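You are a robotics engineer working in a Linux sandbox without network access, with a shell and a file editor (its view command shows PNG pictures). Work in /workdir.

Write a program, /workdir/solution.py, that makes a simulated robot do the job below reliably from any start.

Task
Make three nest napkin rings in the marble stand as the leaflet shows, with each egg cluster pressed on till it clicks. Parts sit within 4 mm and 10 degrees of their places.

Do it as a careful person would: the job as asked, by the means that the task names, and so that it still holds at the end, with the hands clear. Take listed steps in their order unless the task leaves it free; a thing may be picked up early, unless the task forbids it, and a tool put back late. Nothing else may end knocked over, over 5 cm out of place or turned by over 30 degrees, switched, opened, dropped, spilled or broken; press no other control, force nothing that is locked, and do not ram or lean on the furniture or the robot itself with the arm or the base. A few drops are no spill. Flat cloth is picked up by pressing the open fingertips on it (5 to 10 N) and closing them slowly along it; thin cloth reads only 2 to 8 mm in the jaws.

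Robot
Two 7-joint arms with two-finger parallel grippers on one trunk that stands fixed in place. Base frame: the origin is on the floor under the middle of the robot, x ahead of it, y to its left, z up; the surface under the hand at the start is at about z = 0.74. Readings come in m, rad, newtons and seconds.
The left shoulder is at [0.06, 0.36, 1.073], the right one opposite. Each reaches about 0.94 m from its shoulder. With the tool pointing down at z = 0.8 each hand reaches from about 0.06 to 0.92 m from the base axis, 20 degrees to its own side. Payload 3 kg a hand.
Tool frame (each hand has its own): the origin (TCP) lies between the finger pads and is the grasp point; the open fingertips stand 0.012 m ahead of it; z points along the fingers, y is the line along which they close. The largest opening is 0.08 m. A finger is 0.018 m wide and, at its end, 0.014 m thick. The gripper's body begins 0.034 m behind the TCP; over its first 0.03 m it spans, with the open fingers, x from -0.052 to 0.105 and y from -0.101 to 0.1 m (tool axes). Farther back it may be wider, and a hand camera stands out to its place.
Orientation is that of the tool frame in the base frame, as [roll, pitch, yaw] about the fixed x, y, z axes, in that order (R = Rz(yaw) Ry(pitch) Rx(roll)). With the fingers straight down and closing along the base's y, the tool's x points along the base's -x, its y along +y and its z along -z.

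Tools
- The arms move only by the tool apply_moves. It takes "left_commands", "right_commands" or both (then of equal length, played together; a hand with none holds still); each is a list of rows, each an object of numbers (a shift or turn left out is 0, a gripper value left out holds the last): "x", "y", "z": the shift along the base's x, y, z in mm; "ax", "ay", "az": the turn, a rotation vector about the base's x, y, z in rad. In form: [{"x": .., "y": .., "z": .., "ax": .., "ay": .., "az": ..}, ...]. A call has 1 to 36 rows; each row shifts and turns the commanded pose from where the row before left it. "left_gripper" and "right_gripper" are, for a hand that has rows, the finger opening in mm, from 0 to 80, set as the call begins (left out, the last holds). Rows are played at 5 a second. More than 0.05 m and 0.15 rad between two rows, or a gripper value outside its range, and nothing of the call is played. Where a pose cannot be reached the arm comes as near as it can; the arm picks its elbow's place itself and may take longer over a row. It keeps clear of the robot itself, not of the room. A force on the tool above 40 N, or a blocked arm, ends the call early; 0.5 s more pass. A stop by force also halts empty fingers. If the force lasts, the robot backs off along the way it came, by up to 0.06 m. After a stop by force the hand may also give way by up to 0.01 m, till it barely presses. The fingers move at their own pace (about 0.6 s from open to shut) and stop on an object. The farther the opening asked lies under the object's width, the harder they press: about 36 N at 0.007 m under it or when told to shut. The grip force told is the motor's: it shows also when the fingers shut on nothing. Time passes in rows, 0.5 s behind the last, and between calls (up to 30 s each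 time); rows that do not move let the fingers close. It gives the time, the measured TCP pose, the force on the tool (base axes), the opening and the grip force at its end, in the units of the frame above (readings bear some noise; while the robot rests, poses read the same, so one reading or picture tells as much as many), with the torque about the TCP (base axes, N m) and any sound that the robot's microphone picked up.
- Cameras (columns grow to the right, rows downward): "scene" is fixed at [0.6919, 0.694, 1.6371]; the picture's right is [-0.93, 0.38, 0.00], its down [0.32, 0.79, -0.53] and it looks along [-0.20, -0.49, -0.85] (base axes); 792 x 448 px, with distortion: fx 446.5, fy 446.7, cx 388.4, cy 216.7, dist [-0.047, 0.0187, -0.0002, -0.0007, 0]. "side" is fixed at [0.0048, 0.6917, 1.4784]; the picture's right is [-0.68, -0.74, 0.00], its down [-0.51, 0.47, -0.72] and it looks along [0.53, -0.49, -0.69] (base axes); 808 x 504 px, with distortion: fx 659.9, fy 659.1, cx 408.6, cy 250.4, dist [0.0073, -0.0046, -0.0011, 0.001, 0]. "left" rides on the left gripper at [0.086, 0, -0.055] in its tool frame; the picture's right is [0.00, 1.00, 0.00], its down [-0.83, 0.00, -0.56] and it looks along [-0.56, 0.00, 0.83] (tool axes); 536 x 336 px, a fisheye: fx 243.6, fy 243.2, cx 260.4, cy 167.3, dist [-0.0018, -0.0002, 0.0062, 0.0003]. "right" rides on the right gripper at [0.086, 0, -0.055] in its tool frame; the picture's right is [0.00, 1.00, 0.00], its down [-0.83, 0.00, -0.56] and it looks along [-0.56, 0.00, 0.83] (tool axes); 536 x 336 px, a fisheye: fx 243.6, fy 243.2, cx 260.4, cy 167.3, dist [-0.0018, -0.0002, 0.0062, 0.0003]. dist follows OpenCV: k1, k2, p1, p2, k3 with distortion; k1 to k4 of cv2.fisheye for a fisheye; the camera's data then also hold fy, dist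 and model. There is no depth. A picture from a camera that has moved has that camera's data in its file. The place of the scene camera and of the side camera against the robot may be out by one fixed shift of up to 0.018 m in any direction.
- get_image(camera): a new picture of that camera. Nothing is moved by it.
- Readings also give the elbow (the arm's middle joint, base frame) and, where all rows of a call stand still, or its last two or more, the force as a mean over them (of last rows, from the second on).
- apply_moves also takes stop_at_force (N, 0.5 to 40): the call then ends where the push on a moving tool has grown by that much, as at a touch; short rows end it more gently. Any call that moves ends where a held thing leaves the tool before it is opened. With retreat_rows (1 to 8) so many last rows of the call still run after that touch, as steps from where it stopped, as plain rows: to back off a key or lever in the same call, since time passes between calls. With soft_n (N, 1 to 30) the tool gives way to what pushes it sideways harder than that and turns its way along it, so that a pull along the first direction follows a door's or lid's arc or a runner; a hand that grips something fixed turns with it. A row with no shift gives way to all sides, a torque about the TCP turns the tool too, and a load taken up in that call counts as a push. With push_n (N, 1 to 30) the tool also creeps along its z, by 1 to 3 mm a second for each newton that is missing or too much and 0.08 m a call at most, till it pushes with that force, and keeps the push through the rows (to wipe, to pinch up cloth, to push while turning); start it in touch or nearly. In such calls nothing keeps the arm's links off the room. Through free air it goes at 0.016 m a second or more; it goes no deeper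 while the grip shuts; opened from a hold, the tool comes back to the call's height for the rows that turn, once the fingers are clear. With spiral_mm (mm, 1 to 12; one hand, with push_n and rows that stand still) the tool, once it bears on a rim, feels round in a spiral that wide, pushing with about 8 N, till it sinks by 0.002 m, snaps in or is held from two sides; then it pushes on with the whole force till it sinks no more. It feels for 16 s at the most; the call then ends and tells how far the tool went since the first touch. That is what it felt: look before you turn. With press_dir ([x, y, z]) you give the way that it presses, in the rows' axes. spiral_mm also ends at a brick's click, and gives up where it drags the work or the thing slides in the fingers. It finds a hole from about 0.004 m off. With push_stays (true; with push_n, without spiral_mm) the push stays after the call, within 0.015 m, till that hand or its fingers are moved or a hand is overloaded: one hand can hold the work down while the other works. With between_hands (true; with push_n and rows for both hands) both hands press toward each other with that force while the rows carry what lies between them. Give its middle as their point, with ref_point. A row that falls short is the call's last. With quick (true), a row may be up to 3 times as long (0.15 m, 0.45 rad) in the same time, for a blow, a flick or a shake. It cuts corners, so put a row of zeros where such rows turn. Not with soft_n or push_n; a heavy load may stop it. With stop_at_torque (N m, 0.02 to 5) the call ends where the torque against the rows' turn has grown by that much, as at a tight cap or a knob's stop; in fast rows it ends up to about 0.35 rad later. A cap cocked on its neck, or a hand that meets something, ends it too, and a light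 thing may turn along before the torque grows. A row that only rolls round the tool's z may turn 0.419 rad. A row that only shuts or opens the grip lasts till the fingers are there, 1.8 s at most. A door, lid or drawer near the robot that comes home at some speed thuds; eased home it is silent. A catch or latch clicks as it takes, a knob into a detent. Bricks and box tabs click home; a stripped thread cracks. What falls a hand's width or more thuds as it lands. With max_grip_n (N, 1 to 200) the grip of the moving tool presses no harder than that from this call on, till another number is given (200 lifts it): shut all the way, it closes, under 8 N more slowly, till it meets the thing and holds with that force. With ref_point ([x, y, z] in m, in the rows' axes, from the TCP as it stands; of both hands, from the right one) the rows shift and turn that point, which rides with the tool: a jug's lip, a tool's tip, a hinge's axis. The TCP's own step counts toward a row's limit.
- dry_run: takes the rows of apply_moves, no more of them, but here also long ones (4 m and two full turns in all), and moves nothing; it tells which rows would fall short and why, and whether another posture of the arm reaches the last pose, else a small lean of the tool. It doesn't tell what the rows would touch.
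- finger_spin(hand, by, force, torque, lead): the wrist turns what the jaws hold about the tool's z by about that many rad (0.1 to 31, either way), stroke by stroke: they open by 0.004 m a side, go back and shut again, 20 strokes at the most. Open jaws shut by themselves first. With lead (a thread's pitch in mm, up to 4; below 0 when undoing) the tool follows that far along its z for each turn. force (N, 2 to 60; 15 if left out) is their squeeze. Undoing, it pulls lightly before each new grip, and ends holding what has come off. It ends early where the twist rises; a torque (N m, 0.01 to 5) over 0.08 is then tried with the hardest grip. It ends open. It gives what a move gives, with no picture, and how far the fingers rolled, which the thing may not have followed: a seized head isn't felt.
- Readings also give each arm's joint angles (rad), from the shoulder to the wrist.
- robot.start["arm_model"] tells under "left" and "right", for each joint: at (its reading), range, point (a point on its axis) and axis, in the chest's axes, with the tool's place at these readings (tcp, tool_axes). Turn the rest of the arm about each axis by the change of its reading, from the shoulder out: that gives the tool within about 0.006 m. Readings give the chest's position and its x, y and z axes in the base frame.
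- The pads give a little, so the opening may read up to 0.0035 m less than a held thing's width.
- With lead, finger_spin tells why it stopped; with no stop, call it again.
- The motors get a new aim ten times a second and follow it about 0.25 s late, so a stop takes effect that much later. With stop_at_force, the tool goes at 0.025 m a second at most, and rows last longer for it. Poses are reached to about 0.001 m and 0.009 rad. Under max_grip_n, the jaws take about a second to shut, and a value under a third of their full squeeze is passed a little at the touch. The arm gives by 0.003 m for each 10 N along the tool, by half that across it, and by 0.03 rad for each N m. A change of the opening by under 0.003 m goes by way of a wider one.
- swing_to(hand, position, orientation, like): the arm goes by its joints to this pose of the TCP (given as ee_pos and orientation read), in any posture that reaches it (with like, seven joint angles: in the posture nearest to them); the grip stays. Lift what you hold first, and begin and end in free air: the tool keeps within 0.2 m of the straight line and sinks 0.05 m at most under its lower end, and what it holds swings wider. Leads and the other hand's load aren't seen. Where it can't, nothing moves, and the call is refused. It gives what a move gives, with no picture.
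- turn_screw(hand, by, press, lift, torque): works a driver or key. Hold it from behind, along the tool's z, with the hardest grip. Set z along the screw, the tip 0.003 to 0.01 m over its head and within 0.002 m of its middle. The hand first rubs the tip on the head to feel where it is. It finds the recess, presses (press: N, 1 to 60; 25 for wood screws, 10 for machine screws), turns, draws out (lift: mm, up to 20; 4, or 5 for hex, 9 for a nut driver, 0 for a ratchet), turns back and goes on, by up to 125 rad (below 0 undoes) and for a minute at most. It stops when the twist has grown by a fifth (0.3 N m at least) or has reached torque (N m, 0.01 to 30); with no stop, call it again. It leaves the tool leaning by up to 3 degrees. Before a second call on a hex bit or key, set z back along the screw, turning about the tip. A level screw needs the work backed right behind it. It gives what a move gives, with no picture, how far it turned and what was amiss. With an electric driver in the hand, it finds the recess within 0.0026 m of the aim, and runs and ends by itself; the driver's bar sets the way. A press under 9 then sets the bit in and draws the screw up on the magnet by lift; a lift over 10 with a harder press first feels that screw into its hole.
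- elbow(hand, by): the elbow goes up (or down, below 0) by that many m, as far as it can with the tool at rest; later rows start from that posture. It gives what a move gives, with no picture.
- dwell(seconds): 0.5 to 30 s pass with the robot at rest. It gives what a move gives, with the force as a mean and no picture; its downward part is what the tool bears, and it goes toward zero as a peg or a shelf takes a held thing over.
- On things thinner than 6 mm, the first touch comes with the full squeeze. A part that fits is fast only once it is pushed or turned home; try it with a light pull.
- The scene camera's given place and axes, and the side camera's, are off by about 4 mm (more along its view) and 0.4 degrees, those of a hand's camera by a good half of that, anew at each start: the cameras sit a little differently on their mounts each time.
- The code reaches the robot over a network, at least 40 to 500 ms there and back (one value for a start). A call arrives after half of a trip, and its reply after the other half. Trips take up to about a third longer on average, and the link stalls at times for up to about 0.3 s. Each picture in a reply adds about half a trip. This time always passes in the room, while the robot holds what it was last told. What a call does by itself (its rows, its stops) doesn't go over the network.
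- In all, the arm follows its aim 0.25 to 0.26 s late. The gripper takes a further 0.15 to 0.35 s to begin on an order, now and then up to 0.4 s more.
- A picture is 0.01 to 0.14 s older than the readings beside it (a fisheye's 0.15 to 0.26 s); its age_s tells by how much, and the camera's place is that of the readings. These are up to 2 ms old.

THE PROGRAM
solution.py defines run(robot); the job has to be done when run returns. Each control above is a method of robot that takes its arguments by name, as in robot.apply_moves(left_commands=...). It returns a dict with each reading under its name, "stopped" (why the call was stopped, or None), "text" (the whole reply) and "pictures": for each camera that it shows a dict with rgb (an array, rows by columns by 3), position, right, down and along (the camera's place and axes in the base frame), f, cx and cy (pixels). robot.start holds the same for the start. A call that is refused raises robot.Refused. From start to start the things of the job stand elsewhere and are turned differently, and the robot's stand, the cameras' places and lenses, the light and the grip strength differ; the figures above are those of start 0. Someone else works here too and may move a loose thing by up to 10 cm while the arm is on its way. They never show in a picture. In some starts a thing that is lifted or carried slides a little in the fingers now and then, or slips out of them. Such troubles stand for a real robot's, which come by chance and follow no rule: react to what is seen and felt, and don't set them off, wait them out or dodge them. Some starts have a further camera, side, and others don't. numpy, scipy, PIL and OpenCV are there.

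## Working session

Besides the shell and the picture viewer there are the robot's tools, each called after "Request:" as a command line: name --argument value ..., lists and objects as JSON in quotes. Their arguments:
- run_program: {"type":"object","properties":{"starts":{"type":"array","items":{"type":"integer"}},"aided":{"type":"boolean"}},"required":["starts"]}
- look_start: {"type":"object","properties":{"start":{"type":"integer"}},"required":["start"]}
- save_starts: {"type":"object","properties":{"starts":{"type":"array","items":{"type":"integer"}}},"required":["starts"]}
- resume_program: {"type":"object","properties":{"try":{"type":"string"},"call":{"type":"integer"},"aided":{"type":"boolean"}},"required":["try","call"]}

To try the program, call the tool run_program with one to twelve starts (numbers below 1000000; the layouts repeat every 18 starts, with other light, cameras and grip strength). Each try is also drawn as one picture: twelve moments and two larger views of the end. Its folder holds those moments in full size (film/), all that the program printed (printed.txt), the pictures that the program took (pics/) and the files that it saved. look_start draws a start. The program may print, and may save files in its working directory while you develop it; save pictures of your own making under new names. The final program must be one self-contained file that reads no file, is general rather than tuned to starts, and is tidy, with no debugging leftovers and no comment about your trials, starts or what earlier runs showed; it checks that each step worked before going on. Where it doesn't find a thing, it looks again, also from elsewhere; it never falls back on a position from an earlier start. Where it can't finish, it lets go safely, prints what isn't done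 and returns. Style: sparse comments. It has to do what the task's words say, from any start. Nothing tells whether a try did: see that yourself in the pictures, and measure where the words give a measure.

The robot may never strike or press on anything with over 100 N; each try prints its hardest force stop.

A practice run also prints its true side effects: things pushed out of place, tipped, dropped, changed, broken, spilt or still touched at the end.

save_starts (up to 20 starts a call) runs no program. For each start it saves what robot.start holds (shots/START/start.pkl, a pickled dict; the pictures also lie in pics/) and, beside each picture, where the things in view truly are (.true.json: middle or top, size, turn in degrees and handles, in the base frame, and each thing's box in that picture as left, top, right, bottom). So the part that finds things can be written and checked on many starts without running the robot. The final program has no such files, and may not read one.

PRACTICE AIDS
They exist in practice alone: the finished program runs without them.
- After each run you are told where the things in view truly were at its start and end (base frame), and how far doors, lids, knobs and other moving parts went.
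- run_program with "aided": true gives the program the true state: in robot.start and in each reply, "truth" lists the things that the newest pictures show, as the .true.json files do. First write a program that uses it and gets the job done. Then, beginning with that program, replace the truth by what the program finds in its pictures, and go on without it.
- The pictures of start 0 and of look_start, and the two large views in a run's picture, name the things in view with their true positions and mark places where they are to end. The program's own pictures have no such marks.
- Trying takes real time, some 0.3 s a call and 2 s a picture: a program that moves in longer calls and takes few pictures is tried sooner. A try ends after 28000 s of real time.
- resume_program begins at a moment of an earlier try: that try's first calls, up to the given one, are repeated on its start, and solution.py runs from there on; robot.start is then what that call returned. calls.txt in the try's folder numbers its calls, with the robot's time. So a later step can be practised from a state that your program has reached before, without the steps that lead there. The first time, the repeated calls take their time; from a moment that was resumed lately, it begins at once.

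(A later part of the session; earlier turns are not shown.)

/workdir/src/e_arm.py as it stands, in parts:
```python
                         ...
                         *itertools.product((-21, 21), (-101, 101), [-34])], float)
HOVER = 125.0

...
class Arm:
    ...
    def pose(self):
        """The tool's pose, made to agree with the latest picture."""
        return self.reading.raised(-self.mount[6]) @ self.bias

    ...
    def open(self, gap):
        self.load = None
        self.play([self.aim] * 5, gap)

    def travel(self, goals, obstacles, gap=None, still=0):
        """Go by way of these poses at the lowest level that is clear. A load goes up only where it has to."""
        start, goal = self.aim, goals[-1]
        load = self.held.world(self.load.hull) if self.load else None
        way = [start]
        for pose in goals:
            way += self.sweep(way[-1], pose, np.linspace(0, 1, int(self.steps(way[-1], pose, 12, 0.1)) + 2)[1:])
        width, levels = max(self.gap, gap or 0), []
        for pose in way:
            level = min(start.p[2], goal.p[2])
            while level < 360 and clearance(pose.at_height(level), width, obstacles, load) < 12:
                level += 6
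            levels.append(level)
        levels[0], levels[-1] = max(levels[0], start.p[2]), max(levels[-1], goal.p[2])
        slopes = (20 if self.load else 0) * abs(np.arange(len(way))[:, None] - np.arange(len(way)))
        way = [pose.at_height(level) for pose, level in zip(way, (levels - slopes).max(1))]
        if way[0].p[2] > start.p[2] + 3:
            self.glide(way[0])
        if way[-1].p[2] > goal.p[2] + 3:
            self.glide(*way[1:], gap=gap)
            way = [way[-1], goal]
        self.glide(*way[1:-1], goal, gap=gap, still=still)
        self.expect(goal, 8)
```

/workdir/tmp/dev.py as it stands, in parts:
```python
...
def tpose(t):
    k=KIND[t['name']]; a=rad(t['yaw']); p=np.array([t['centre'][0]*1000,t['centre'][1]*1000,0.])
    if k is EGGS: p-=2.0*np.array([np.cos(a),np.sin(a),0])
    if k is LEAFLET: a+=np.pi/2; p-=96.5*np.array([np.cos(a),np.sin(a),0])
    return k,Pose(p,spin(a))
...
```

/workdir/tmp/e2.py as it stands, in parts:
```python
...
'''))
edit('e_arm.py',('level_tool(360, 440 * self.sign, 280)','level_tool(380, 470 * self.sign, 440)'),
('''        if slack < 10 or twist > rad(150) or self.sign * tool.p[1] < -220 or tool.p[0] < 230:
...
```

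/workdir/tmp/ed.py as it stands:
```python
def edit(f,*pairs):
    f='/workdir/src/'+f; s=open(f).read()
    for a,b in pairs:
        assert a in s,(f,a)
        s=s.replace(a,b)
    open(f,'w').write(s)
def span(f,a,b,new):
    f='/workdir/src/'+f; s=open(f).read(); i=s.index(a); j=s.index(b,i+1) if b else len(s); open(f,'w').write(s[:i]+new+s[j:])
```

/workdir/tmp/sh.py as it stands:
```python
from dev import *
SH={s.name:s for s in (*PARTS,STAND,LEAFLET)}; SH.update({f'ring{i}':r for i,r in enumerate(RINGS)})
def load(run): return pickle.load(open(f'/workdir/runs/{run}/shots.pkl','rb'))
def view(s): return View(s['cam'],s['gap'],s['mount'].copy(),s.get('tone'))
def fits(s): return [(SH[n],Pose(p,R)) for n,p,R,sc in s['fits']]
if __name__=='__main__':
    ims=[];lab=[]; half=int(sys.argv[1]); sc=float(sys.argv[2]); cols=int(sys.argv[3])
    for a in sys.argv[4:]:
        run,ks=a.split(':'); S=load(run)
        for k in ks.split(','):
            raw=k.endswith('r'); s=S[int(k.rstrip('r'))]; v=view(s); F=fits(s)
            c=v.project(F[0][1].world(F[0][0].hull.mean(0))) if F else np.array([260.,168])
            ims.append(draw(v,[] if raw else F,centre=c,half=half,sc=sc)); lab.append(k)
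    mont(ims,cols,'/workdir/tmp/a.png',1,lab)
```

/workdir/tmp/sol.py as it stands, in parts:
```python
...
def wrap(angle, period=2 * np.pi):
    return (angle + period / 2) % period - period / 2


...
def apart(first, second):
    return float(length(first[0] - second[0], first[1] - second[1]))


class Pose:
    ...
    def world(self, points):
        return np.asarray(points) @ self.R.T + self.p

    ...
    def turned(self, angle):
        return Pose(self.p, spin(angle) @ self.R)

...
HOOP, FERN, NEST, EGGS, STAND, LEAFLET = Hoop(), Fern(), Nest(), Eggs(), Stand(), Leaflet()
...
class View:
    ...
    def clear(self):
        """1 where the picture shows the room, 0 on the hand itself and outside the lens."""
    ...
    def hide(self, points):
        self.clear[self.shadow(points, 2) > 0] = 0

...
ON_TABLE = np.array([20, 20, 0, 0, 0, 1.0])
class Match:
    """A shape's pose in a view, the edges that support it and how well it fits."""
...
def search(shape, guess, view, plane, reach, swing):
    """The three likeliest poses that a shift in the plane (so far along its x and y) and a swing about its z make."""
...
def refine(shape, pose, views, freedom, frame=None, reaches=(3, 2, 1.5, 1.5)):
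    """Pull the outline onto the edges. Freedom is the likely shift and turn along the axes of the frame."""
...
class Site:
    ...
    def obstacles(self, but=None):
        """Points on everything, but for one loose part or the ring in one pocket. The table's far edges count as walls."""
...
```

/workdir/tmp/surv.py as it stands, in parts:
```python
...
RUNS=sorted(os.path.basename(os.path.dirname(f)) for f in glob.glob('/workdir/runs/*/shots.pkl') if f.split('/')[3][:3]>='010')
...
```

Request:
run_program --starts '[36,37,38,39,40,41]' --aided true

```text
start 36: the program ran to its end; ended at 1609 s after 758 calls; force stops 0; side effects: none; picture: runs/019_start36/film.png
truly, at the start (base frame, m): marble stand middle [0.423, 0.309, 0.751], turned -20.0 degrees; steel hoop middle [0.395, 0.51, 0.773], turned 62.0 degrees; fern sprig middle [0.52, 0.528, 0.744], turned -172.0 degrees; twig nest middle [0.586, -0.046, 0.747], turned 136.0 degrees; steel hoop middle [0.58, 0.541, 0.773], turned 88.0 degrees; fern sprig middle [0.663, 0.3, 0.744], turned 143.0 degrees; twig nest middle [0.737, -0.125, 0.747], turned 158.0 degrees; steel hoop middle [0.641, 0.519, 0.773], turned 144.0 degrees; fern sprig middle [0.725, 0.41, 0.744], turned 49.0 degrees; twig nest middle [0.533, 0.185, 0.747], turned -91.0 degrees; egg cluster middle [0.676, 0.204, 0.753], turned -158.0 degrees; egg cluster middle [0.647, 0.111, 0.753], turned -12.0 degrees; egg cluster middle [0.736, 0.133, 0.753], turned 28.0 degrees; leaflet middle [0.912, 0.248, 0.873], turned -87.0 degrees
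truly, at the end (base frame, m): marble stand middle [0.423, 0.309, 0.751], turned -20.0 degrees; steel hoop middle [0.424, 0.308, 0.784], turned 161.0 degrees; fern sprig middle [0.424, 0.308, 0.803], turned 160.0 degrees; twig nest middle [0.424, 0.308, 0.814], turned -144.0 degrees; steel hoop middle [0.517, 0.275, 0.784], turned 160.0 degrees; fern sprig middle [0.516, 0.275, 0.803], turned 163.0 degrees; twig nest middle [0.33, 0.342, 0.814], turned -149.0 degrees; steel hoop middle [0.33, 0.342, 0.784], turned 160.0 degrees; fern sprig middle [0.329, 0.342, 0.803], turned -19.0 degrees; twig nest middle [0.517, 0.275, 0.814], turned -49.0 degrees; egg cluster middle [0.518, 0.275, 0.825], turned -19.0 degrees; egg cluster middle [0.332, 0.342, 0.825], turned -19.0 degrees; egg cluster middle [0.426, 0.308, 0.825], turned -19.0 degrees
the hoop slipped out of the fingers
exam hoop 0.69 t90 109
put down 134
a tumbled hoop has been put down anew
exam hoop 0.61 t0 177
the hoop slipped out of the fingers
exam hoop 0.71 t90 226
put down 268
a tumbled hoop has been put down anew
exam hoop 0.57 t1 313
the hoop slipped out of the fingers
exam hoop 0.58 t0 388
put down 428
row 1 steps farther than a row can; nothing moved
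the stand is no longer where it was
put down 554
row 1 steps farther than a row can; nothing moved
row 1 steps farther than a row can; nothing moved
calls 758 pics 155 clock 1608.8 cpu 244

start 37: the program ran to its end; ended at 708 s after 352 calls; force stops 0; side effects: none; picture: runs/019_start37/film.png
truly, at the start (base frame, m): marble stand middle [0.707, 0.064, 0.751], turned -101.0 degrees; steel hoop middle [0.815, 0.051, 0.773], turned 48.0 degrees; fern sprig middle [0.825, 0.354, 0.744], turned 123.0 degrees; twig nest middle [0.592, 0.061, 0.747], turned -6.0 degrees; steel hoop middle [0.583, 0.185, 0.773], turned -83.0 degrees; fern sprig middle [0.805, 0.466, 0.744], turned 98.0 degrees; twig nest middle [0.67, -0.262, 0.747], turned -127.0 degrees; steel hoop middle [0.572, 0.391, 0.773], turned 65.0 degrees; fern sprig middle [0.641, 0.47, 0.744], turned -100.0 degrees; twig nest middle [0.594, -0.053, 0.747], turned -52.0 degrees; egg cluster middle [0.805, -0.12, 0.753], turned -64.0 degrees; egg cluster middle [0.814, -0.028, 0.753], turned -59.0 degrees; egg cluster middle [0.515, 0.007, 0.753], turned 121.0 degrees
truly, at the end (base frame, m): marble stand middle [0.707, 0.064, 0.751], turned -101.0 degrees; steel hoop middle [0.688, -0.033, 0.784], turned 79.0 degrees; fern sprig middle [0.688, -0.033, 0.803], turned 75.0 degrees; twig nest middle [0.727, 0.161, 0.814], turned -17.0 degrees; steel hoop middle [0.727, 0.161, 0.784], turned -101.0 degrees; fern sprig middle [0.707, 0.063, 0.803], turned 80.0 degrees; twig nest middle [0.707, 0.063, 0.814], turned -121.0 degrees; steel hoop middle [0.707, 0.063, 0.784], turned 79.0 degrees; fern sprig middle [0.727, 0.161, 0.803], turned -101.0 degrees; twig nest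 middle [0.688, -0.033, 0.814], turned -154.0 degrees; egg cluster middle [0.707, 0.061, 0.825], turned -102.0 degrees; egg cluster middle [0.688, -0.035, 0.825], turned -102.0 degrees; egg cluster middle [0.727, 0.159, 0.825], turned -101.0 degrees
put down 94
the right hand didn't get to where it was sent
calls 352 pics 71 clock 708.4 cpu 65

start 38: the program ran to its end; ended at 648 s after 327 calls; force stops 0; side effects: none; picture: runs/019_start38/film.png
truly, at the start (base frame, m): marble stand middle [0.578, 0.223, 0.751], turned 104.0 degrees; steel hoop middle [0.604, 0.552, 0.773], turned 67.0 degrees; fern sprig middle [0.444, 0.241, 0.744], turned -71.0 degrees; twig nest middle [0.522, -0.025, 0.747], turned -99.0 degrees; steel hoop middle [0.539, 0.421, 0.773], turned -116.0 degrees; fern sprig middle [0.718, 0.461, 0.744], turned -99.0 degrees; twig nest middle [0.469, -0.18, 0.747], turned 42.0 degrees; steel hoop middle [0.743, 0.252, 0.773], turned -98.0 degrees; fern sprig middle [0.355, 0.358, 0.744], turned 165.0 degrees; twig nest middle [0.738, 0.157, 0.747], turned -29.0 degrees; egg cluster middle [0.464, 0.124, 0.753], turned -58.0 degrees; egg cluster middle [0.634, 0.008, 0.753], turned 56.0 degrees; egg cluster middle [0.69, 0.282, 0.753], turned -172.0 degrees
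truly, at the end (base frame, m): marble stand middle [0.578, 0.223, 0.751], turned 104.0 degrees; steel hoop middle [0.578, 0.223, 0.784], turned 105.0 degrees; fern sprig middle [0.552, 0.32, 0.803], turned -76.0 degrees; twig nest middle [0.552, 0.321, 0.814], turned -54.0 degrees; steel hoop middle [0.553, 0.32, 0.784], turned -76.0 degrees; fern sprig middle [0.578, 0.222, 0.803], turned -76.0 degrees; twig nest middle [0.601, 0.127, 0.814], turned 86.0 degrees; steel hoop middle [0.602, 0.127, 0.784], turned -76.0 degrees; fern sprig middle [0.601, 0.127, 0.803], turned 105.0 degrees; twig nest middle [0.578, 0.222, 0.814], turned -75.0 degrees; egg cluster middle [0.578, 0.221, 0.825], turned -75.0 degrees; egg cluster middle [0.602, 0.125, 0.825], turned -78.0 degrees; egg cluster middle [0.553, 0.318, 0.825], turned -75.0 degrees
put down 98
calls 327 pics 64 clock 648.1 cpu 48

start 39: the program ran to its end; ended at 696 s after 304 calls; force stops 0; side effects: none; picture: runs/019_start39/film.png
truly, at the start (base frame, m): marble stand middle [0.589, 0.057, 0.751], turned -87.0 degrees; steel hoop middle [0.417, 0.038, 0.773], turned -105.0 degrees; fern sprig middle [0.681, 0.458, 0.744], turned 142.0 degrees; twig nest middle [0.486, 0.094, 0.747], turned 106.0 degrees; steel hoop middle [0.387, 0.172, 0.773], turned 176.0 degrees; fern sprig middle [0.534, 0.307, 0.744], turned -62.0 degrees; twig nest middle [0.61, -0.191, 0.747], turned 141.0 degrees; steel hoop middle [0.747, 0.074, 0.773], turned 37.0 degrees; fern sprig middle [0.484, 0.43, 0.744], turned 175.0 degrees; twig nest middle [0.464, -0.1, 0.747], turned -34.0 degrees; egg cluster middle [0.662, -0.095, 0.753], turned 85.0 degrees; egg cluster middle [0.664, -0.023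, 0.753], turned -84.0 degrees; egg cluster middle [0.74, -0.185, 0.753], turned -18.0 degrees; leaflet middle [0.906, 0.064, 0.873], turned -92.0 degrees
truly, at the end (base frame, m): marble stand middle [0.589, 0.057, 0.751], turned -87.0 degrees; steel hoop middle [0.583, 0.156, 0.784], turned -87.0 degrees; fern sprig middle [0.594, -0.042, 0.803], turned 93.0 degrees; twig nest middle [0.589, 0.056, 0.814], turned 18.0 degrees; steel hoop middle [0.589, 0.057, 0.784], turned 93.0 degrees; fern sprig middle [0.582, 0.156, 0.803], turned -86.0 degrees; twig nest middle [0.594, -0.042, 0.814], turned 143.0 degrees; steel hoop middle [0.594, -0.043, 0.784], turned 93.0 degrees; fern sprig middle [0.59, 0.057, 0.803], turned -87.0 degrees; twig nest middle [0.582, 0.156, 0.814], turned 0.0 degrees; egg cluster middle [0.589, 0.055, 0.825], turned -87.0 degrees; egg cluster middle [0.594, -0.045, 0.825], turned -88.0 degrees; egg cluster middle [0.583, 0.154, 0.825], turned -88.0 degrees
calls 304 pics 61 clock 695.7 cpu 46

start 40: the program ran to its end; ended at 736 s after 369 calls; force stops 0; side effects: none; picture: runs/019_start40/film.png
truly, at the start (base frame, m): marble stand middle [0.604, 0.135, 0.751], turned 11.0 degrees; steel hoop middle [0.471, -0.003, 0.773], turned 28.0 degrees; fern sprig middle [0.803, 0.427, 0.744], turned 4.0 degrees; twig nest middle [0.772, -0.051, 0.747], turned -127.0 degrees; steel hoop middle [0.56, 0.243, 0.773], turned 149.0 degrees; fern sprig middle [0.722, 0.427, 0.744], turned 28.0 degrees; twig nest middle [0.605, 0.011, 0.747], turned -99.0 degrees; steel hoop middle [0.758, 0.335, 0.773], turned -160.0 degrees; fern sprig middle [0.569, 0.518, 0.744], turned -165.0 degrees; twig nest middle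 [0.528, -0.193, 0.747], turned 51.0 degrees; egg cluster middle [0.423, -0.064, 0.753], turned 117.0 degrees; egg cluster middle [0.88, -0.166, 0.753], turned 123.0 degrees; egg cluster middle [0.689, -0.287, 0.753], turned 160.0 degrees; leaflet middle [0.945, 0.141, 0.873], turned -92.0 degrees
truly, at the end (base frame, m): marble stand middle [0.604, 0.135, 0.751], turned 11.0 degrees; steel hoop middle [0.604, 0.135, 0.784], turned -169.0 degrees; fern sprig middle [0.702, 0.155, 0.803], turned 11.0 degrees; twig nest middle [0.701, 0.155, 0.814], turned -146.0 degrees; steel hoop middle [0.504, 0.116, 0.784], turned -169.0 degrees; fern sprig middle [0.503, 0.116, 0.803], turned 11.0 degrees; twig nest middle [0.504, 0.116, 0.814], turned -118.0 degrees; steel hoop middle [0.701, 0.154, 0.784], turned -170.0 degrees; fern sprig middle [0.605, 0.135, 0.803], turned -169.0 degrees; twig nest middle [0.605, 0.135, 0.814], turned 93.0 degrees; egg cluster middle [0.506, 0.116, 0.825], turned 11.0 degrees; egg cluster middle [0.703, 0.155, 0.825], turned 10.0 degrees; egg cluster middle [0.606, 0.135, 0.825], turned 11.0 degrees
the fern is no longer where it was
exam fern 0.64 t1 183
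put down 340
calls 369 pics 77 clock 735.6 cpu 66

start 41: the program ran to its end; ended at 750 s after 368 calls; force stops 0; side effects: none; picture: runs/019_start41/film.png
truly, at the start (base frame, m): marble stand middle [0.601, 0.101, 0.751], turned -90.0 degrees; steel hoop middle [0.454, 0.248, 0.773], turned 129.0 degrees; fern sprig middle [0.745, 0.421, 0.744], turned 0.0 degrees; twig nest middle [0.654, -0.181, 0.747], turned 81.0 degrees; steel hoop middle [0.7, 0.385, 0.773], turned 82.0 degrees; fern sprig middle [0.588, 0.327, 0.744], turned 165.0 degrees; twig nest middle [0.614, -0.308, 0.747], turned -26.0 degrees; steel hoop middle [0.529, 0.07, 0.773], turned 66.0 degrees; fern sprig middle [0.622, 0.474, 0.744], turned 134.0 degrees; twig nest middle [0.694, 0.221, 0.747], turned -82.0 degrees; egg cluster middle [0.533, -0.076, 0.753], turned 85.0 degrees; egg cluster middle [0.512, -0.213, 0.753], turned 8.0 degrees; egg cluster middle [0.697, 0.072, 0.753], turned -16.0 degrees; leaflet middle [0.901, 0.17, 0.873], turned -91.0 degrees
truly, at the end (base frame, m): marble stand middle [0.601, 0.101, 0.751], turned -90.0 degrees; steel hoop middle [0.601, 0.001, 0.784], turned 90.0 degrees; fern sprig middle [0.601, 0.002, 0.803], turned 90.0 degrees; twig nest middle [0.601, 0.101, 0.814], turned 111.0 degrees; steel hoop middle [0.601, 0.202, 0.784], turned 90.0 degrees; fern sprig middle [0.601, 0.202, 0.803], turned -90.0 degrees; twig nest middle [0.601, 0.202, 0.814], turned 4.0 degrees; steel hoop middle [0.601, 0.102, 0.784], turned 89.0 degrees; fern sprig middle [0.601, 0.102, 0.803], turned 90.0 degrees; twig nest middle [0.6, 0.001, 0.814], turned -114.0 degrees; egg cluster middle [0.601, 0.1, 0.825], turned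 -92.0 degrees; egg cluster middle [0.601, 0.2, 0.825], turned -91.0 degrees; egg cluster middle [0.601, -0.001, 0.825], turned -90.0 degrees
the fern slipped out of the fingers
exam fern 0.71 t0 154
calls 368 pics 74 clock 750.3 cpu 65
```

```bash
cd /workdir/runs; ls 019_start36; grep -n -B7 -A3 "SETBACK" 019_start37/log.txt | cut -c1-420; echo; grep -v '^\[[0-9]* [0-9]*s\]     ' 019_start36/log.txt | grep -v "^      [a-z]" | awk -F'[][ ]' '$2>=405 && $2<=600' | grep -v "look" | cut -c1-200
```

```text
calls.txt
film
film.png
log.txt
pics
printed.txt
shots.pkl
solution.py
347-[260 512s] LOWER nest True [ 0.4 -0.2  0.1]
348-[261 514s]     r 4 [0. 0. 0.] {'right_gripper': 63.5} -> [688.8 -33.  824.3] gap 63.4 F [0.8, -0.2, 0.3]  
349-[262 515s]     r 5 [ 0.  0. 45.] {} -> [688.9 -32.9 869.9] gap 63.4 F [0.3, -0.5, -0.6]  
350-[263 515s] look 55 right [689.2 -31.3 128.8] yaw 58.2 tilt 11.3 bias [-1.7  0.6  0.4] [ 0.  0. -0.]
351-[263 515s] fit nest [688.3 -33.1  67.2] yaw -101.6 tilt 0.0 off [-0.5 -0.8 -0.1] rot [0. 0. 0.] score 0.62 e 0.62 c 0.95 n 133
352-[264 519s]     r 14 [  0.    0.  311.7] {} -> [ 687.   -34.6 1151.8] gap 63.4 F [-1.4, -0.5, -0.3]  ['right hand out of reach, approached as far as the arm can: row 12 (row 12: the arm is stretched; short by 0.015 m and 0.0 rad)']
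353-[265 520s]     r 22 [-307.3 -437.    29.3] {} -> [ 683.5  -36.7 1160.8] gap 63.4 F [0.0, 0.2, -1.1]  ['right hand out of reach, approached as far as the arm can: row 3 (row 3: the arm is stretched; short by 0.014 m and 0.017 rad)']
354:[265 520s] SETBACK the right hand didn't get to where it was sent
355-[266 523s]     r 11 [-38.8 -99.9   0. ] {'right_gripper': 80.0} -> [ 643.6 -135.2 1159.2] gap 80.2 F [0.4, -0.1, -0.6]  
356-[267 526s]     r 11 [  -0.8    0.2 -199.6] {'right_gripper': 80.0} -> [ 643.8 -135.8  960.9] gap 80.2 F [0.6, 0.0, -0.1]  
357-[268 526s] look 56 right [ 644.2 -134.4  219.9] yaw 17.2 tilt 0.0 bias [-0.7  1.2  0.6] [ 0. -0. -0.]

[406 853s] LOWER hoop True [ 0.2 -0.4  0.1]
[409 856s] fit hoop [517.1 275.3  11. ] yaw 160.4 tilt 0.0 off [ 0.2 -0.2 -0. ] rot [-0.   0.  -0.1] score 0.59 e 0.59 c 1.00 n 132
[412 861s] fit fern [725.4 409.8   0. ] yaw 48.7 tilt 0.0 off [ 0.1  0.2 -0. ] rot [0.  0.  0.1] score 0.75 e 0.75 c 1.00 n 67
[415 864s] fit fern [725.5 409.7   0. ] yaw 49.1 tilt 0.0 off [-0.2 -0.1 -0. ] rot [-0.   0.  -0.4] score 0.67 e 0.67 c 1.00 n 66
[415 864s] APPROACH True fern [725.5 409.7   0. ] yaw 49.1 tilt 0.0 left  [725.5 409.7  13.5] yaw -40.9 tilt 0.0
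[419 873s] GRIP fern [725.5 409.7   0. ] yaw 49.1 tilt 0.0 left width 17 cost 0.0 rest [0. 0. 0.] yaw 0.0 tilt 0.0 tool [725.5 409.7  13.5] yaw -40.9 tilt 0.0
[424 885s] fit fern [526.4  74.   35.9] yaw 48.8 tilt 0.0 off [-0.2  0.1 -0.3] rot [-0.  -0.2  0.3] score 0.70 e 0.70 c 0.78 n 41
[428 892s] PUT DOWN
[446 927s] calibrate [-0.73, 0.09, 3.0, -0.26, -0.03, 0.15, 739.98] [('ring1', 4), ('fern', 3), ('nest', 5), ('fern', 5), ('egg cluster', 5), ('egg cluster', 5), ('egg cluster', 5)]
[446 927s] calibrate [-0.74, 0.18, 3.17, -0.26, -0.01, 0.12, 740.16] [('ring1', 4), ('fern', 3), ('nest', 5), ('fern', 5), ('egg cluster', 5), ('egg cluster', 5), ('egg cluster', 5)]
[451 948s] fit fern [523.3  75.2   0. ] yaw 50.0 tilt 0.0 off [-1.4  0.9  0. ] rot [-0.   0.  -0.8] score 0.69 e 0.69 c 0.92 n 68
[454 951s] fit fern [523.5  75.    0. ] yaw 49.2 tilt 0.0 off [0.2 0.1 0. ] rot [-0.  -0.   0.8] score 0.55 e 0.71 c 0.54 n 66
[454 951s] APPROACH True fern [523.5  75.    0. ] yaw 49.2 tilt 0.0 right  [523.5  75.   13.5] yaw 139.2 tilt 0.0
[458 960s] GRIP fern [523.5  75.    0. ] yaw 49.2 tilt 0.0 right width 17 cost 0.0 rest [0. 0. 0.] yaw 0.0 tilt 0.0 tool [523.5  75.   13.5] yaw 139.2 tilt 0.0
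[461 968s] fit fern [307.2 350.8 103.7] yaw -20.0 tilt 0.9 off [-0.3  0.2 -0.1] rot [-0.  -0.9  0.4] score 0.63 e 0.63 c 1.00 n 40
[461 968s] fit ring1 [328.4 342.1   0. ] yaw -19.9 tilt 0.0 off [ 0.9  0.3 -0. ] rot [0.  0.  0.3] score 0.56 e 0.56 c 1.00 n 127
[464 976s] LOWER fern True [-0.4  0.1  0.3]
[467 980s] fit fern [327.6 342.5  58.6] yaw -19.0 tilt 0.0 off [-0.2  1.  -0. ] rot [ 0.  -0.  -0.7] score 0.49 e 0.49 c 0.82 n 66
[489 1022s] site stand [423.6 308.6   0. ] yaw -19.6 tilt 0.0 leaflet [820.6 247.7   0. ] yaw 3.1 tilt 0.0 
[494 1041s] fit fern [520.5 527.3   0. ] yaw 7.4 tilt 0.0 off [ 0.4  0.1 -0. ] rot [-0.   0.   0.6] score 0.61 e 0.61 c 1.00 n 68
[497 1044s] fit fern [520.8 527.6   0. ] yaw 7.9 tilt 0.0 off [ 0.3  0.4 -0. ] rot [ 0.  -0.  -0.5] score 0.66 e 0.66 c 1.00 n 66
[497 1044s] APPROACH True fern [520.8 527.6   0. ] yaw 7.9 tilt 0.0 left  [520.8 527.6  13.5] yaw -82.1 tilt 0.0
[501 1053s] GRIP fern [520.8 527.6   0. ] yaw 7.9 tilt 0.0 left width 17 cost 0.0 rest [0. 0. 0.] yaw 0.0 tilt 0.0 tool [520.8 527.6  13.5] yaw -82.1 tilt 0.0
[503 1058s] fit fern [446.2 300.8 104.2] yaw -19.7 tilt 2.0 off [-0.7  0.  -0.4] rot [-0.  -2.   0.3] score 0.72 e 0.72 c 0.81 n 41
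[503 1058s] fit ring1 [423.5 308.5   0. ] yaw -20.0 tilt 0.0 off [-0.1 -0.  -0. ] rot [ 0.  -0.   0.4] score 0.66 e 0.66 c 1.00 n 124
[506 1066s] LOWER fern True [-0.2  0.1  0.4]
[509 1070s] fit fern [423.4 308.5  58.6] yaw -19.5 tilt 0.0 off [-0.1 -0.1 -0. ] rot [ 0.   0.  -0.1] score 0.51 e 0.51 c 0.73 n 66
[512 1074s] fit fern [662.7 299.9   0. ] yaw 143.1 tilt 0.0 off [0.2 0.3 0. ] rot [ 0. -0. -0.] score 0.73 e 0.73 c 1.00 n 68
[515 1078s] fit fern [662.9 300.4   0. ] yaw 143.0 tilt 0.0 off [ 0.5 -0.1 -0. ] rot [0.  0.  0.2] score 0.67 e 0.67 c 1.00 n 66
[515 1078s] APPROACH True fern [662.9 300.4   0. ] yaw 143.0 tilt 0.0 left  [662.9 300.4  13.5] yaw -127.0 tilt 0.0
[519 1087s] GRIP fern [662.9 300.4   0. ] yaw 143.0 tilt 0.0 left width 17 cost 0.0 rest [0. 0. 0.] yaw 0.0 tilt 0.0 tool [662.9 300.4  13.5] yaw -127.0 tilt 0.0
[522 1092s] fit fern [541.3 266.4 103. ] yaw 158.2 tilt 1.8 off [-0.5  0.  -0.2] rot [-0.  -2.   2.1] score 0.74 e 0.74 c 0.76 n 39
[522 1092s] fit ring1 [517.9 275.    0. ] yaw -19.9 tilt 0.0 off [ 0.1  0.1 -0. ] rot [-0.   0.   0.3] score 0.70 e 0.70 c 1.00 n 130
[525 1100s] LOWER fern True [-0.5 -0.2 -0.1]
[528 1104s] fit fern [517.2 274.8  58.6] yaw 163.4 tilt 0.0 off [-0.4 -0.6 -0. ] rot [ 0.1  0.  -3. ] score 0.49 e 0.49 c 0.73 n 66
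[536 1125s] fit nest [584.1 -46.1   0. ] yaw 0.0 tilt 0.0 off [0.  1.7 0. ] rot [0. 0. 0.] score 0.58 e 0.58 c 1.00 n 133
[539 1128s] fit nest [584.1 -46.1   0. ] yaw 0.0 tilt 0.0 off [ 0. -0.  0.] rot [0. 0. 0.] score 0.60 e 0.60 c 1.00 n 133
[539 1128s] APPROACH True nest [584.1 -46.1   0. ] yaw 0.0 tilt 0.0 right  [584.1 -46.1  14.5] yaw 80.0 tilt 0.0
[543 1138s] GRIP nest [584.1 -46.1   0. ] yaw 0.0 tilt 0.0 right width 49.5 cost 0.0 rest [0. 0. 0.] yaw 0.0 tilt 0.0 tool [584.1 -46.1  14.5] yaw 80.0 tilt 0.0
[546 1148s] fit nest [329.5 342.4 103.2] yaw 40.3 tilt 0.0 off [-0.1  0.2 -0.3] rot [-0.   0.2  0. ] score 0.59 e 0.70 c 0.59 n 118
[546 1148s] fit ring2 [331.1 336.7   0. ] yaw -18.5 tilt 0.0 off [ 5.5  1.4 -0. ] rot [-0.  -0.  -1.2] score 0.29 e 0.29 c 0.69 n 142
[546 1148s] SETBACK the stand is no longer where it was
[550 1158s] fit nest [500.8  73.3  35. ] yaw 40.3 tilt 0.0 off [-0.1  0.  -0.1] rot [-0.  -0.3 -0. ] score 0.64 e 0.64 c 0.73 n 118
[554 1165s] PUT DOWN
[574 1206s] site stand [423.3 308.6   0. ] yaw -19.6 tilt 0.0 leaflet [820.4 242.4   0. ] yaw 3.2 tilt 0.0 
[578 1228s] fit nest [ 735.6 -124.4    0. ] yaw 0.0 tilt 0.0 off [-0.2 -0.2  0. ] rot [0. 0. 0.] score 0.60 e 0.60 c 1.00 n 134
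[581 1231s] fit nest [ 735.5 -123.8    0. ] yaw 0.0 tilt 0.0 off [-0.5  0.4  0. ] rot [0. 0. 0.] score 0.62 e 0.62 c 1.00 n 132
[581 1231s] APPROACH True nest [ 735.5 -123.8    0. ] yaw 0.0 tilt 0.0 right  [ 735.5 -123.8   14.5] yaw 60.0 tilt 0.0
[585 1241s] GRIP nest [ 735.5 -123.8    0. ] yaw 0.0 tilt 0.0 right width 49.5 cost 0.0 rest [0. 0. 0.] yaw 0.0 tilt 0.0 tool [ 735.5 -123.8   14.5] yaw 60.0 tilt 0.0
[588 1253s] fit nest [329.1 342.6 103. ] yaw 40.1 tilt 0.5 off [-0.1  0.3 -0.1] rot [-0.  -0.4  0. ] score 0.61 e 0.61 c 0.73 n 118
[588 1253s] fit ring2 [328.  342.2   0. ] yaw -19.3 tilt 0.0 off [-0.2  1.1 -0. ] rot [-0.  -0.  -0.3] score 0.49 e 0.49 c 0.85 n 146
[591 1260s] LOWER nest True [-0.2  0.7  0.6]
[594 1263s] fit nest [327.7 342.6  67.2] yaw 40.4 tilt 0.0 off [-0.5  0.3 -0. ] rot [0. 0. 0.] score 0.58 e 0.58 c 0.82 n 132
```

View /workdir/runs/019_start36/film.png

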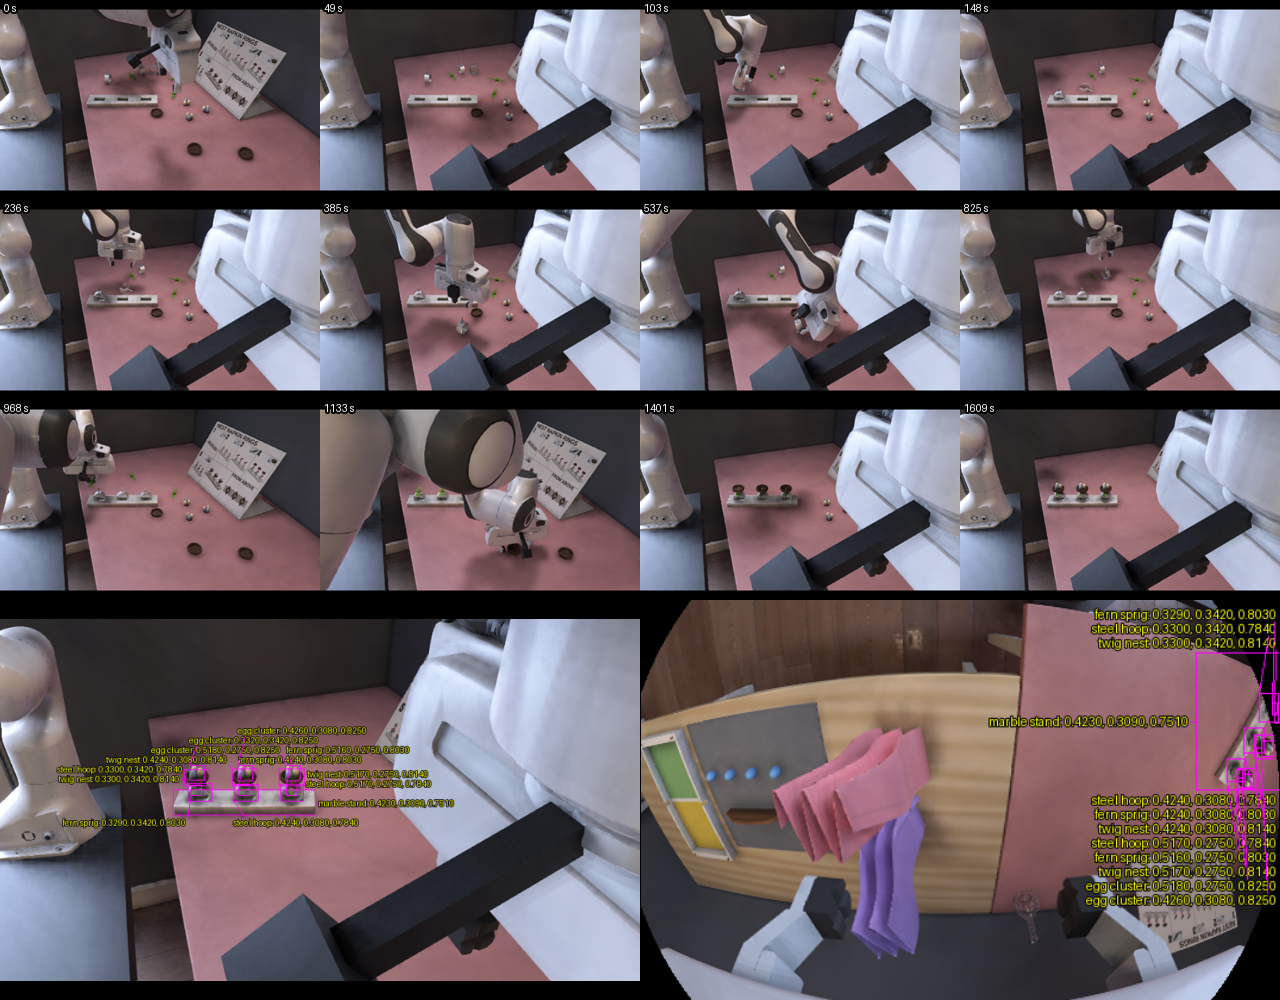

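```bash
cd /workdir/runs; awk -F'[][ ]' '($2>=466 && $2<=474) || ($2>=594 && $2<=599)|| ($2>=544 && $2<=546)' 019_start36/log.txt | grep -v "^      [a-z]" | cut -c1-330; sed -n '468,473p' 019_start36/calls.txt | cut -c1-200; grep -n "look" 019_start36/log.txt | awk -F'[][ ]' '$2==546 || $2==588'; cd ../tmp; python sh.py 110 2.6 2 019_start36:$(grep "^\[546 .*look" ../runs/019_start36/log.txt | awk '{print $4}'),$(grep "^\[588 .*look" ../runs/019_start36/log.txt | awk '{print $4}')
```

```text
[466 980s]     r 5 [ 0.  0. 45.] {} -> [329.5 340.5 857.7] gap 31.4 F [0.1, 0.8, -0.6]  
[467 980s] look 97 right [328.1 341.  117.1] yaw 70.8 tilt 0.8 bias [-0.   1.5  0.5] [ 0.  0. -0.]
[467 980s] fit fern [327.6 342.5  58.6] yaw -19.0 tilt 0.0 off [-0.2  1.  -0. ] rot [ 0.  -0.  -0.7] score 0.49 e 0.49 c 0.82 n 66
[468 982s]     r 14 [  0.    0.  322.9] {} -> [328.9 341.9 962.1] gap 31.4 F [0.9, 0.7, 0.6]  ['right hand out of reach, approached as far as the arm can: row 6 (row 6: the arm would meet the other arm; short by 0.021 m and 0.0 rad)']
[469 983s]     r 21 [  20.  -302.9  218.5] {} -> [329.  342.1 962. ] gap 31.4 F [0.0, 0.0, 0.5]  ['right hand out of reach, approached as far as the arm can: row 2 (row 2: the arm would meet the other arm; short by 0.009 m and 0.0 rad)']
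[471 990s]     r 26 [ 352.4 -512.6   -1.4] {'right_gripper': 80.0} -> [ 681.2 -170.5  960.5] gap 79.5 F [0.2, 0.1, -0.4]  
[472 990s] look 98 right [ 680.  -170.6  219.8] yaw -0.3 tilt 0.2 bias [ 1.2 -0.1  0.5] [ 0.  0. -0.]
[474 994s]     r 13 [-260.1    0.6    0.1] {'right_gripper': 80.0} -> [ 421.6 -169.9  959.5] gap 79.5 F [1.2, -0.5, -0.4]  
[544 1143s]     r 19 [-208.3  170.     3.6] {} -> [378.4 123.2 770.4] gap 50.5 F [1.2, -1.0, 0.6]  
[545 1148s]     r 19 [-47.1 219.5  87.6] {} -> [330.8 343.2 858.4] gap 50.5 F [0.9, -0.1, 0.3]  
[546 1148s] look 114 right [329.2 343.3 117.8] yaw 120.3 tilt 0.0 bias [-0.9  1.3  0.5] [-0. -0.  0.]
[546 1148s] fit nest [329.5 342.4 103.2] yaw 40.3 tilt 0.0 off [-0.1  0.2 -0.3] rot [-0.   0.2  0. ] score 0.59 e 0.70 c 0.59 n 118
[546 1148s] fit ring2 [331.1 336.7   0. ] yaw -18.5 tilt 0.0 off [ 5.5  1.4 -0. ] rot [-0.  -0.  -1.2] score 0.29 e 0.29 c 0.69 n 142
[546 1148s] SETBACK the stand is no longer where it was
[594 1263s] look 125 right [328.8 340.5 126.9] yaw 100.4 tilt 0.5 bias [-0.9  1.1  0.4] [ 0.1 -0.  -0. ]
[594 1263s] fit nest [327.7 342.6  67.2] yaw 40.4 tilt 0.0 off [-0.5  0.3 -0. ] rot [0. 0. 0.] score 0.58 e 0.58 c 0.82 n 132
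[595 1266s]     r 14 [  0.    0.  312.5] {} -> [329.3 340.6 989.6] gap 63.5 F [0.1, 0.4, 0.3]  ['right hand out of reach, approached as far as the arm can: row 7 (row 7: the arm would meet the other arm; short by 0.035 m and 0.0 rad)']
[596 1268s]     r 20 [  20.4 -315.6  191. ] {} -> [ 329.8  336.9 1049.2] gap 63.5 F [0.3, -0.3, -0.7]  ['right hand out of reach, approached as far as the arm can: row 5 (row 5: the arm would meet the other arm; short by 0.014 m and 0.0 rad)']
[598 1272s]     r 14 [ 158.2 -271.3    0. ] {'right_gripper': 80.0} -> [ 488.7   64.7 1049.3] gap 79.6 F [-0.5, -0.1, -1.1]  
468 981.8 s apply_moves
469 983.0 s apply_moves
470 989.5 s apply_moves
471 989.6 s get_image
472 990.9 s elbow
473 994.1 s apply_moves
680:[546 1148s] look 114 right [329.2 343.3 117.8] yaw 120.3 tilt 0.0 bias [-0.9  1.3  0.5] [-0. -0.  0.]
735:[588 1253s] look 124 right [329.5 341.9 118. ] yaw 100.1 tilt 0.2 bias [-0.8  1.1  0.4] [ 0.  0. -0.]
```

View /workdir/tmp/a.png

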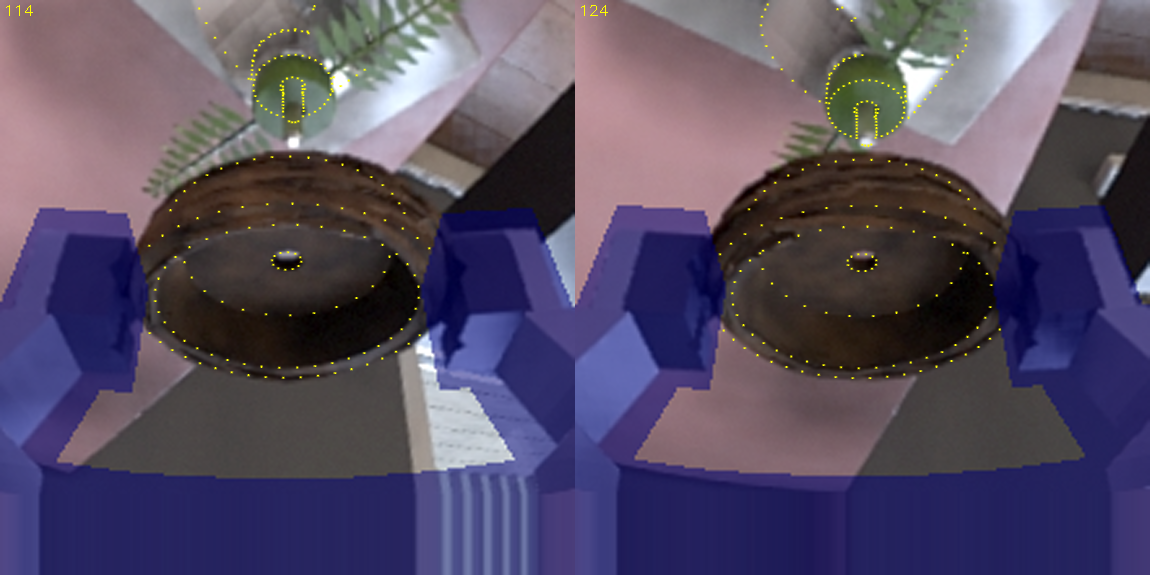

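```bash
cd /workdir/tmp; python - <<'E'
from ed import *
edit('e_arm.py',("HOVER = 125.0","HOVER = 140.0"),
('''        """Go by way of these poses at the lowest level that is clear. A load goes up only where it has to."""''',
'''        """Go by way of these poses, clear of the obstacles. An empty hand keeps high; a load goes up only where it has to."""'''),
('''        levels[0], levels[-1] = max(''','''        if not self.load:
            levels = [max(*levels, HOVER if apart(start.p, goal.p) > 40 else 0)] * len(way)
        levels[0], levels[-1] = max('''),
("(20 if self.load else 0) * abs","(20 if self.load else 8) * abs"))
E
cat > t21.py <<'E'
# ring fits at insertion: best by search vs refine from the true pocket
from surv import *
from multiprocessing import Pool
def one(run):
    S=load(run); out=[]
    for k,s in enumerate(S):
        F=[f for f in s['fits'] if f[0].startswith('ring')]
        if not s['load'] or not F or not s['truth']: continue
        v=view(s); shape=SH[s['load']]; held=[f for f in s['fits'] if f[0]==s['load']][0]; v.hide(Pose(held[1],held[2]).world(shape.hull))
        ring=SH[F[0][0]]; got=Pose(F[0][1],F[0][2]); st=[tpose(t)[1] for t in s['truth'] if t['name']=='marble stand']
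        if not st: continue
        true=min([st[0]@Pose([x,0,0]) for x in STAND.pockets],key=lambda p:apart(p.p,got.p)); true=true.turned(wrap(got.yaw-true.yaw)-wrap(got.yaw-true.yaw,np.pi))
        C=[refine(ring,p,[v],ON_TABLE) for p in search(ring,true,v,Pose(true.p),(11,11),0.04)]; C=[Match(ring,p,v) for p in C]
        m=Match(ring,refine(ring,true,[v],ON_TABLE),v)
        good=[c for c in C if apart(c.pose.p,true.p)<2.6]; bad=[c for c in C if apart(c.pose.p,true.p)>=2.6]
        out.append((run,k,F[0][0],round(m.edge,2),round(m.colour,2),round(apart(m.pose.p,true.p),1),round(max([c.edge for c in good]+[0]),2),round(max([c.edge for c in bad]+[0]),2),round(max([c.score for c in good]+[0]),2),round(max([c.score for c in bad]+[0]),2)))
    return out
if __name__=='__main__':
    R=[x for o in Pool(2).imap(one,[r for r in RUNS if r[:3] in ('010','011','019')]) for x in o]; pickle.dump(R,open('rings.pkl','wb'))
    for n in range(4):
        a=[x for x in R if x[2]==f'ring{n}']; print(n,len(a),'edge min',sorted(x[3] for x in a)[:4],'colour min',sorted(x[4] for x in a)[:5],'false edge',sorted(x[7] for x in a)[-4:])
        for x in sorted(a,key=lambda x:x[8]-x[9])[:3]: print('   ',x)
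E
timeout 570 python t21.py
```

```text
0 63 edge min [0.0, 0.79, 0.82, 0.82] colour min [0.0, 1.0, 1.0, 1.0, 1.0] false edge [0.73, 0.74, 0.75, 0.75]
    ('011_start32', 20, 'ring0', 0.0, 0.0, 0.0, 0, 0, 0, 0)
    ('011_start34', 15, 'ring0', 0.86, 1.0, 0.6, 0.86, 0.75, 0.86, 0.75)
    ('011_start29', 19, 'ring0', 0.84, 1.0, 1.0, 0.84, 0.72, 0.84, 0.72)
1 60 edge min [0.47, 0.48, 0.48, 0.48] colour min [0.86, 0.88, 0.88, 0.9, 0.91] false edge [0.36, 0.49, 0.51, 0.55]
    ('011_start30', 28, 'ring1', 0.61, 1.0, 1.6, 0.62, 0.55, 0.62, 0.55)
    ('019_start40', 29, 'ring1', 0.55, 1.0, 2.2, 0.56, 0.49, 0.56, 0.49)
    ('011_start30', 34, 'ring1', 0.59, 1.0, 1.3, 0.59, 0.51, 0.59, 0.51)
2 61 edge min [0.47, 0.54, 0.55, 0.55] colour min [0.31, 0.47, 0.5, 0.54, 0.56] false edge [0.54, 0.55, 0.55, 0.63]
    ('019_start36', 114, 'ring2', 0.57, 0.31, 1.5, 0.57, 0.29, 0.25, 0.29)
    ('011_start22', 36, 'ring2', 0.58, 0.82, 1.2, 0.58, 0.55, 0.58, 0.55)
    ('011_start28', 50, 'ring2', 0.72, 0.5, 1.2, 0.72, 0.63, 0.51, 0.48)
3 60 edge min [0.37, 0.39, 0.43, 0.44] colour min [0.51, 0.63, 0.64, 0.69, 0.72] false edge [0.48, 0.49, 0.51, 0.53]
    ('019_start36', 142, 'ring3', 0.52, 0.64, 1.6, 0.51, 0.46, 0.47, 0.46)
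    ('019_start39', 57, 'ring3', 0.53, 0.91, 1.0, 0.53, 0.51, 0.53, 0.51)
    ('019_start41', 67, 'ring3', 0.51, 0.91, 1.5, 0.51, 0.48, 0.51, 0.48)
```

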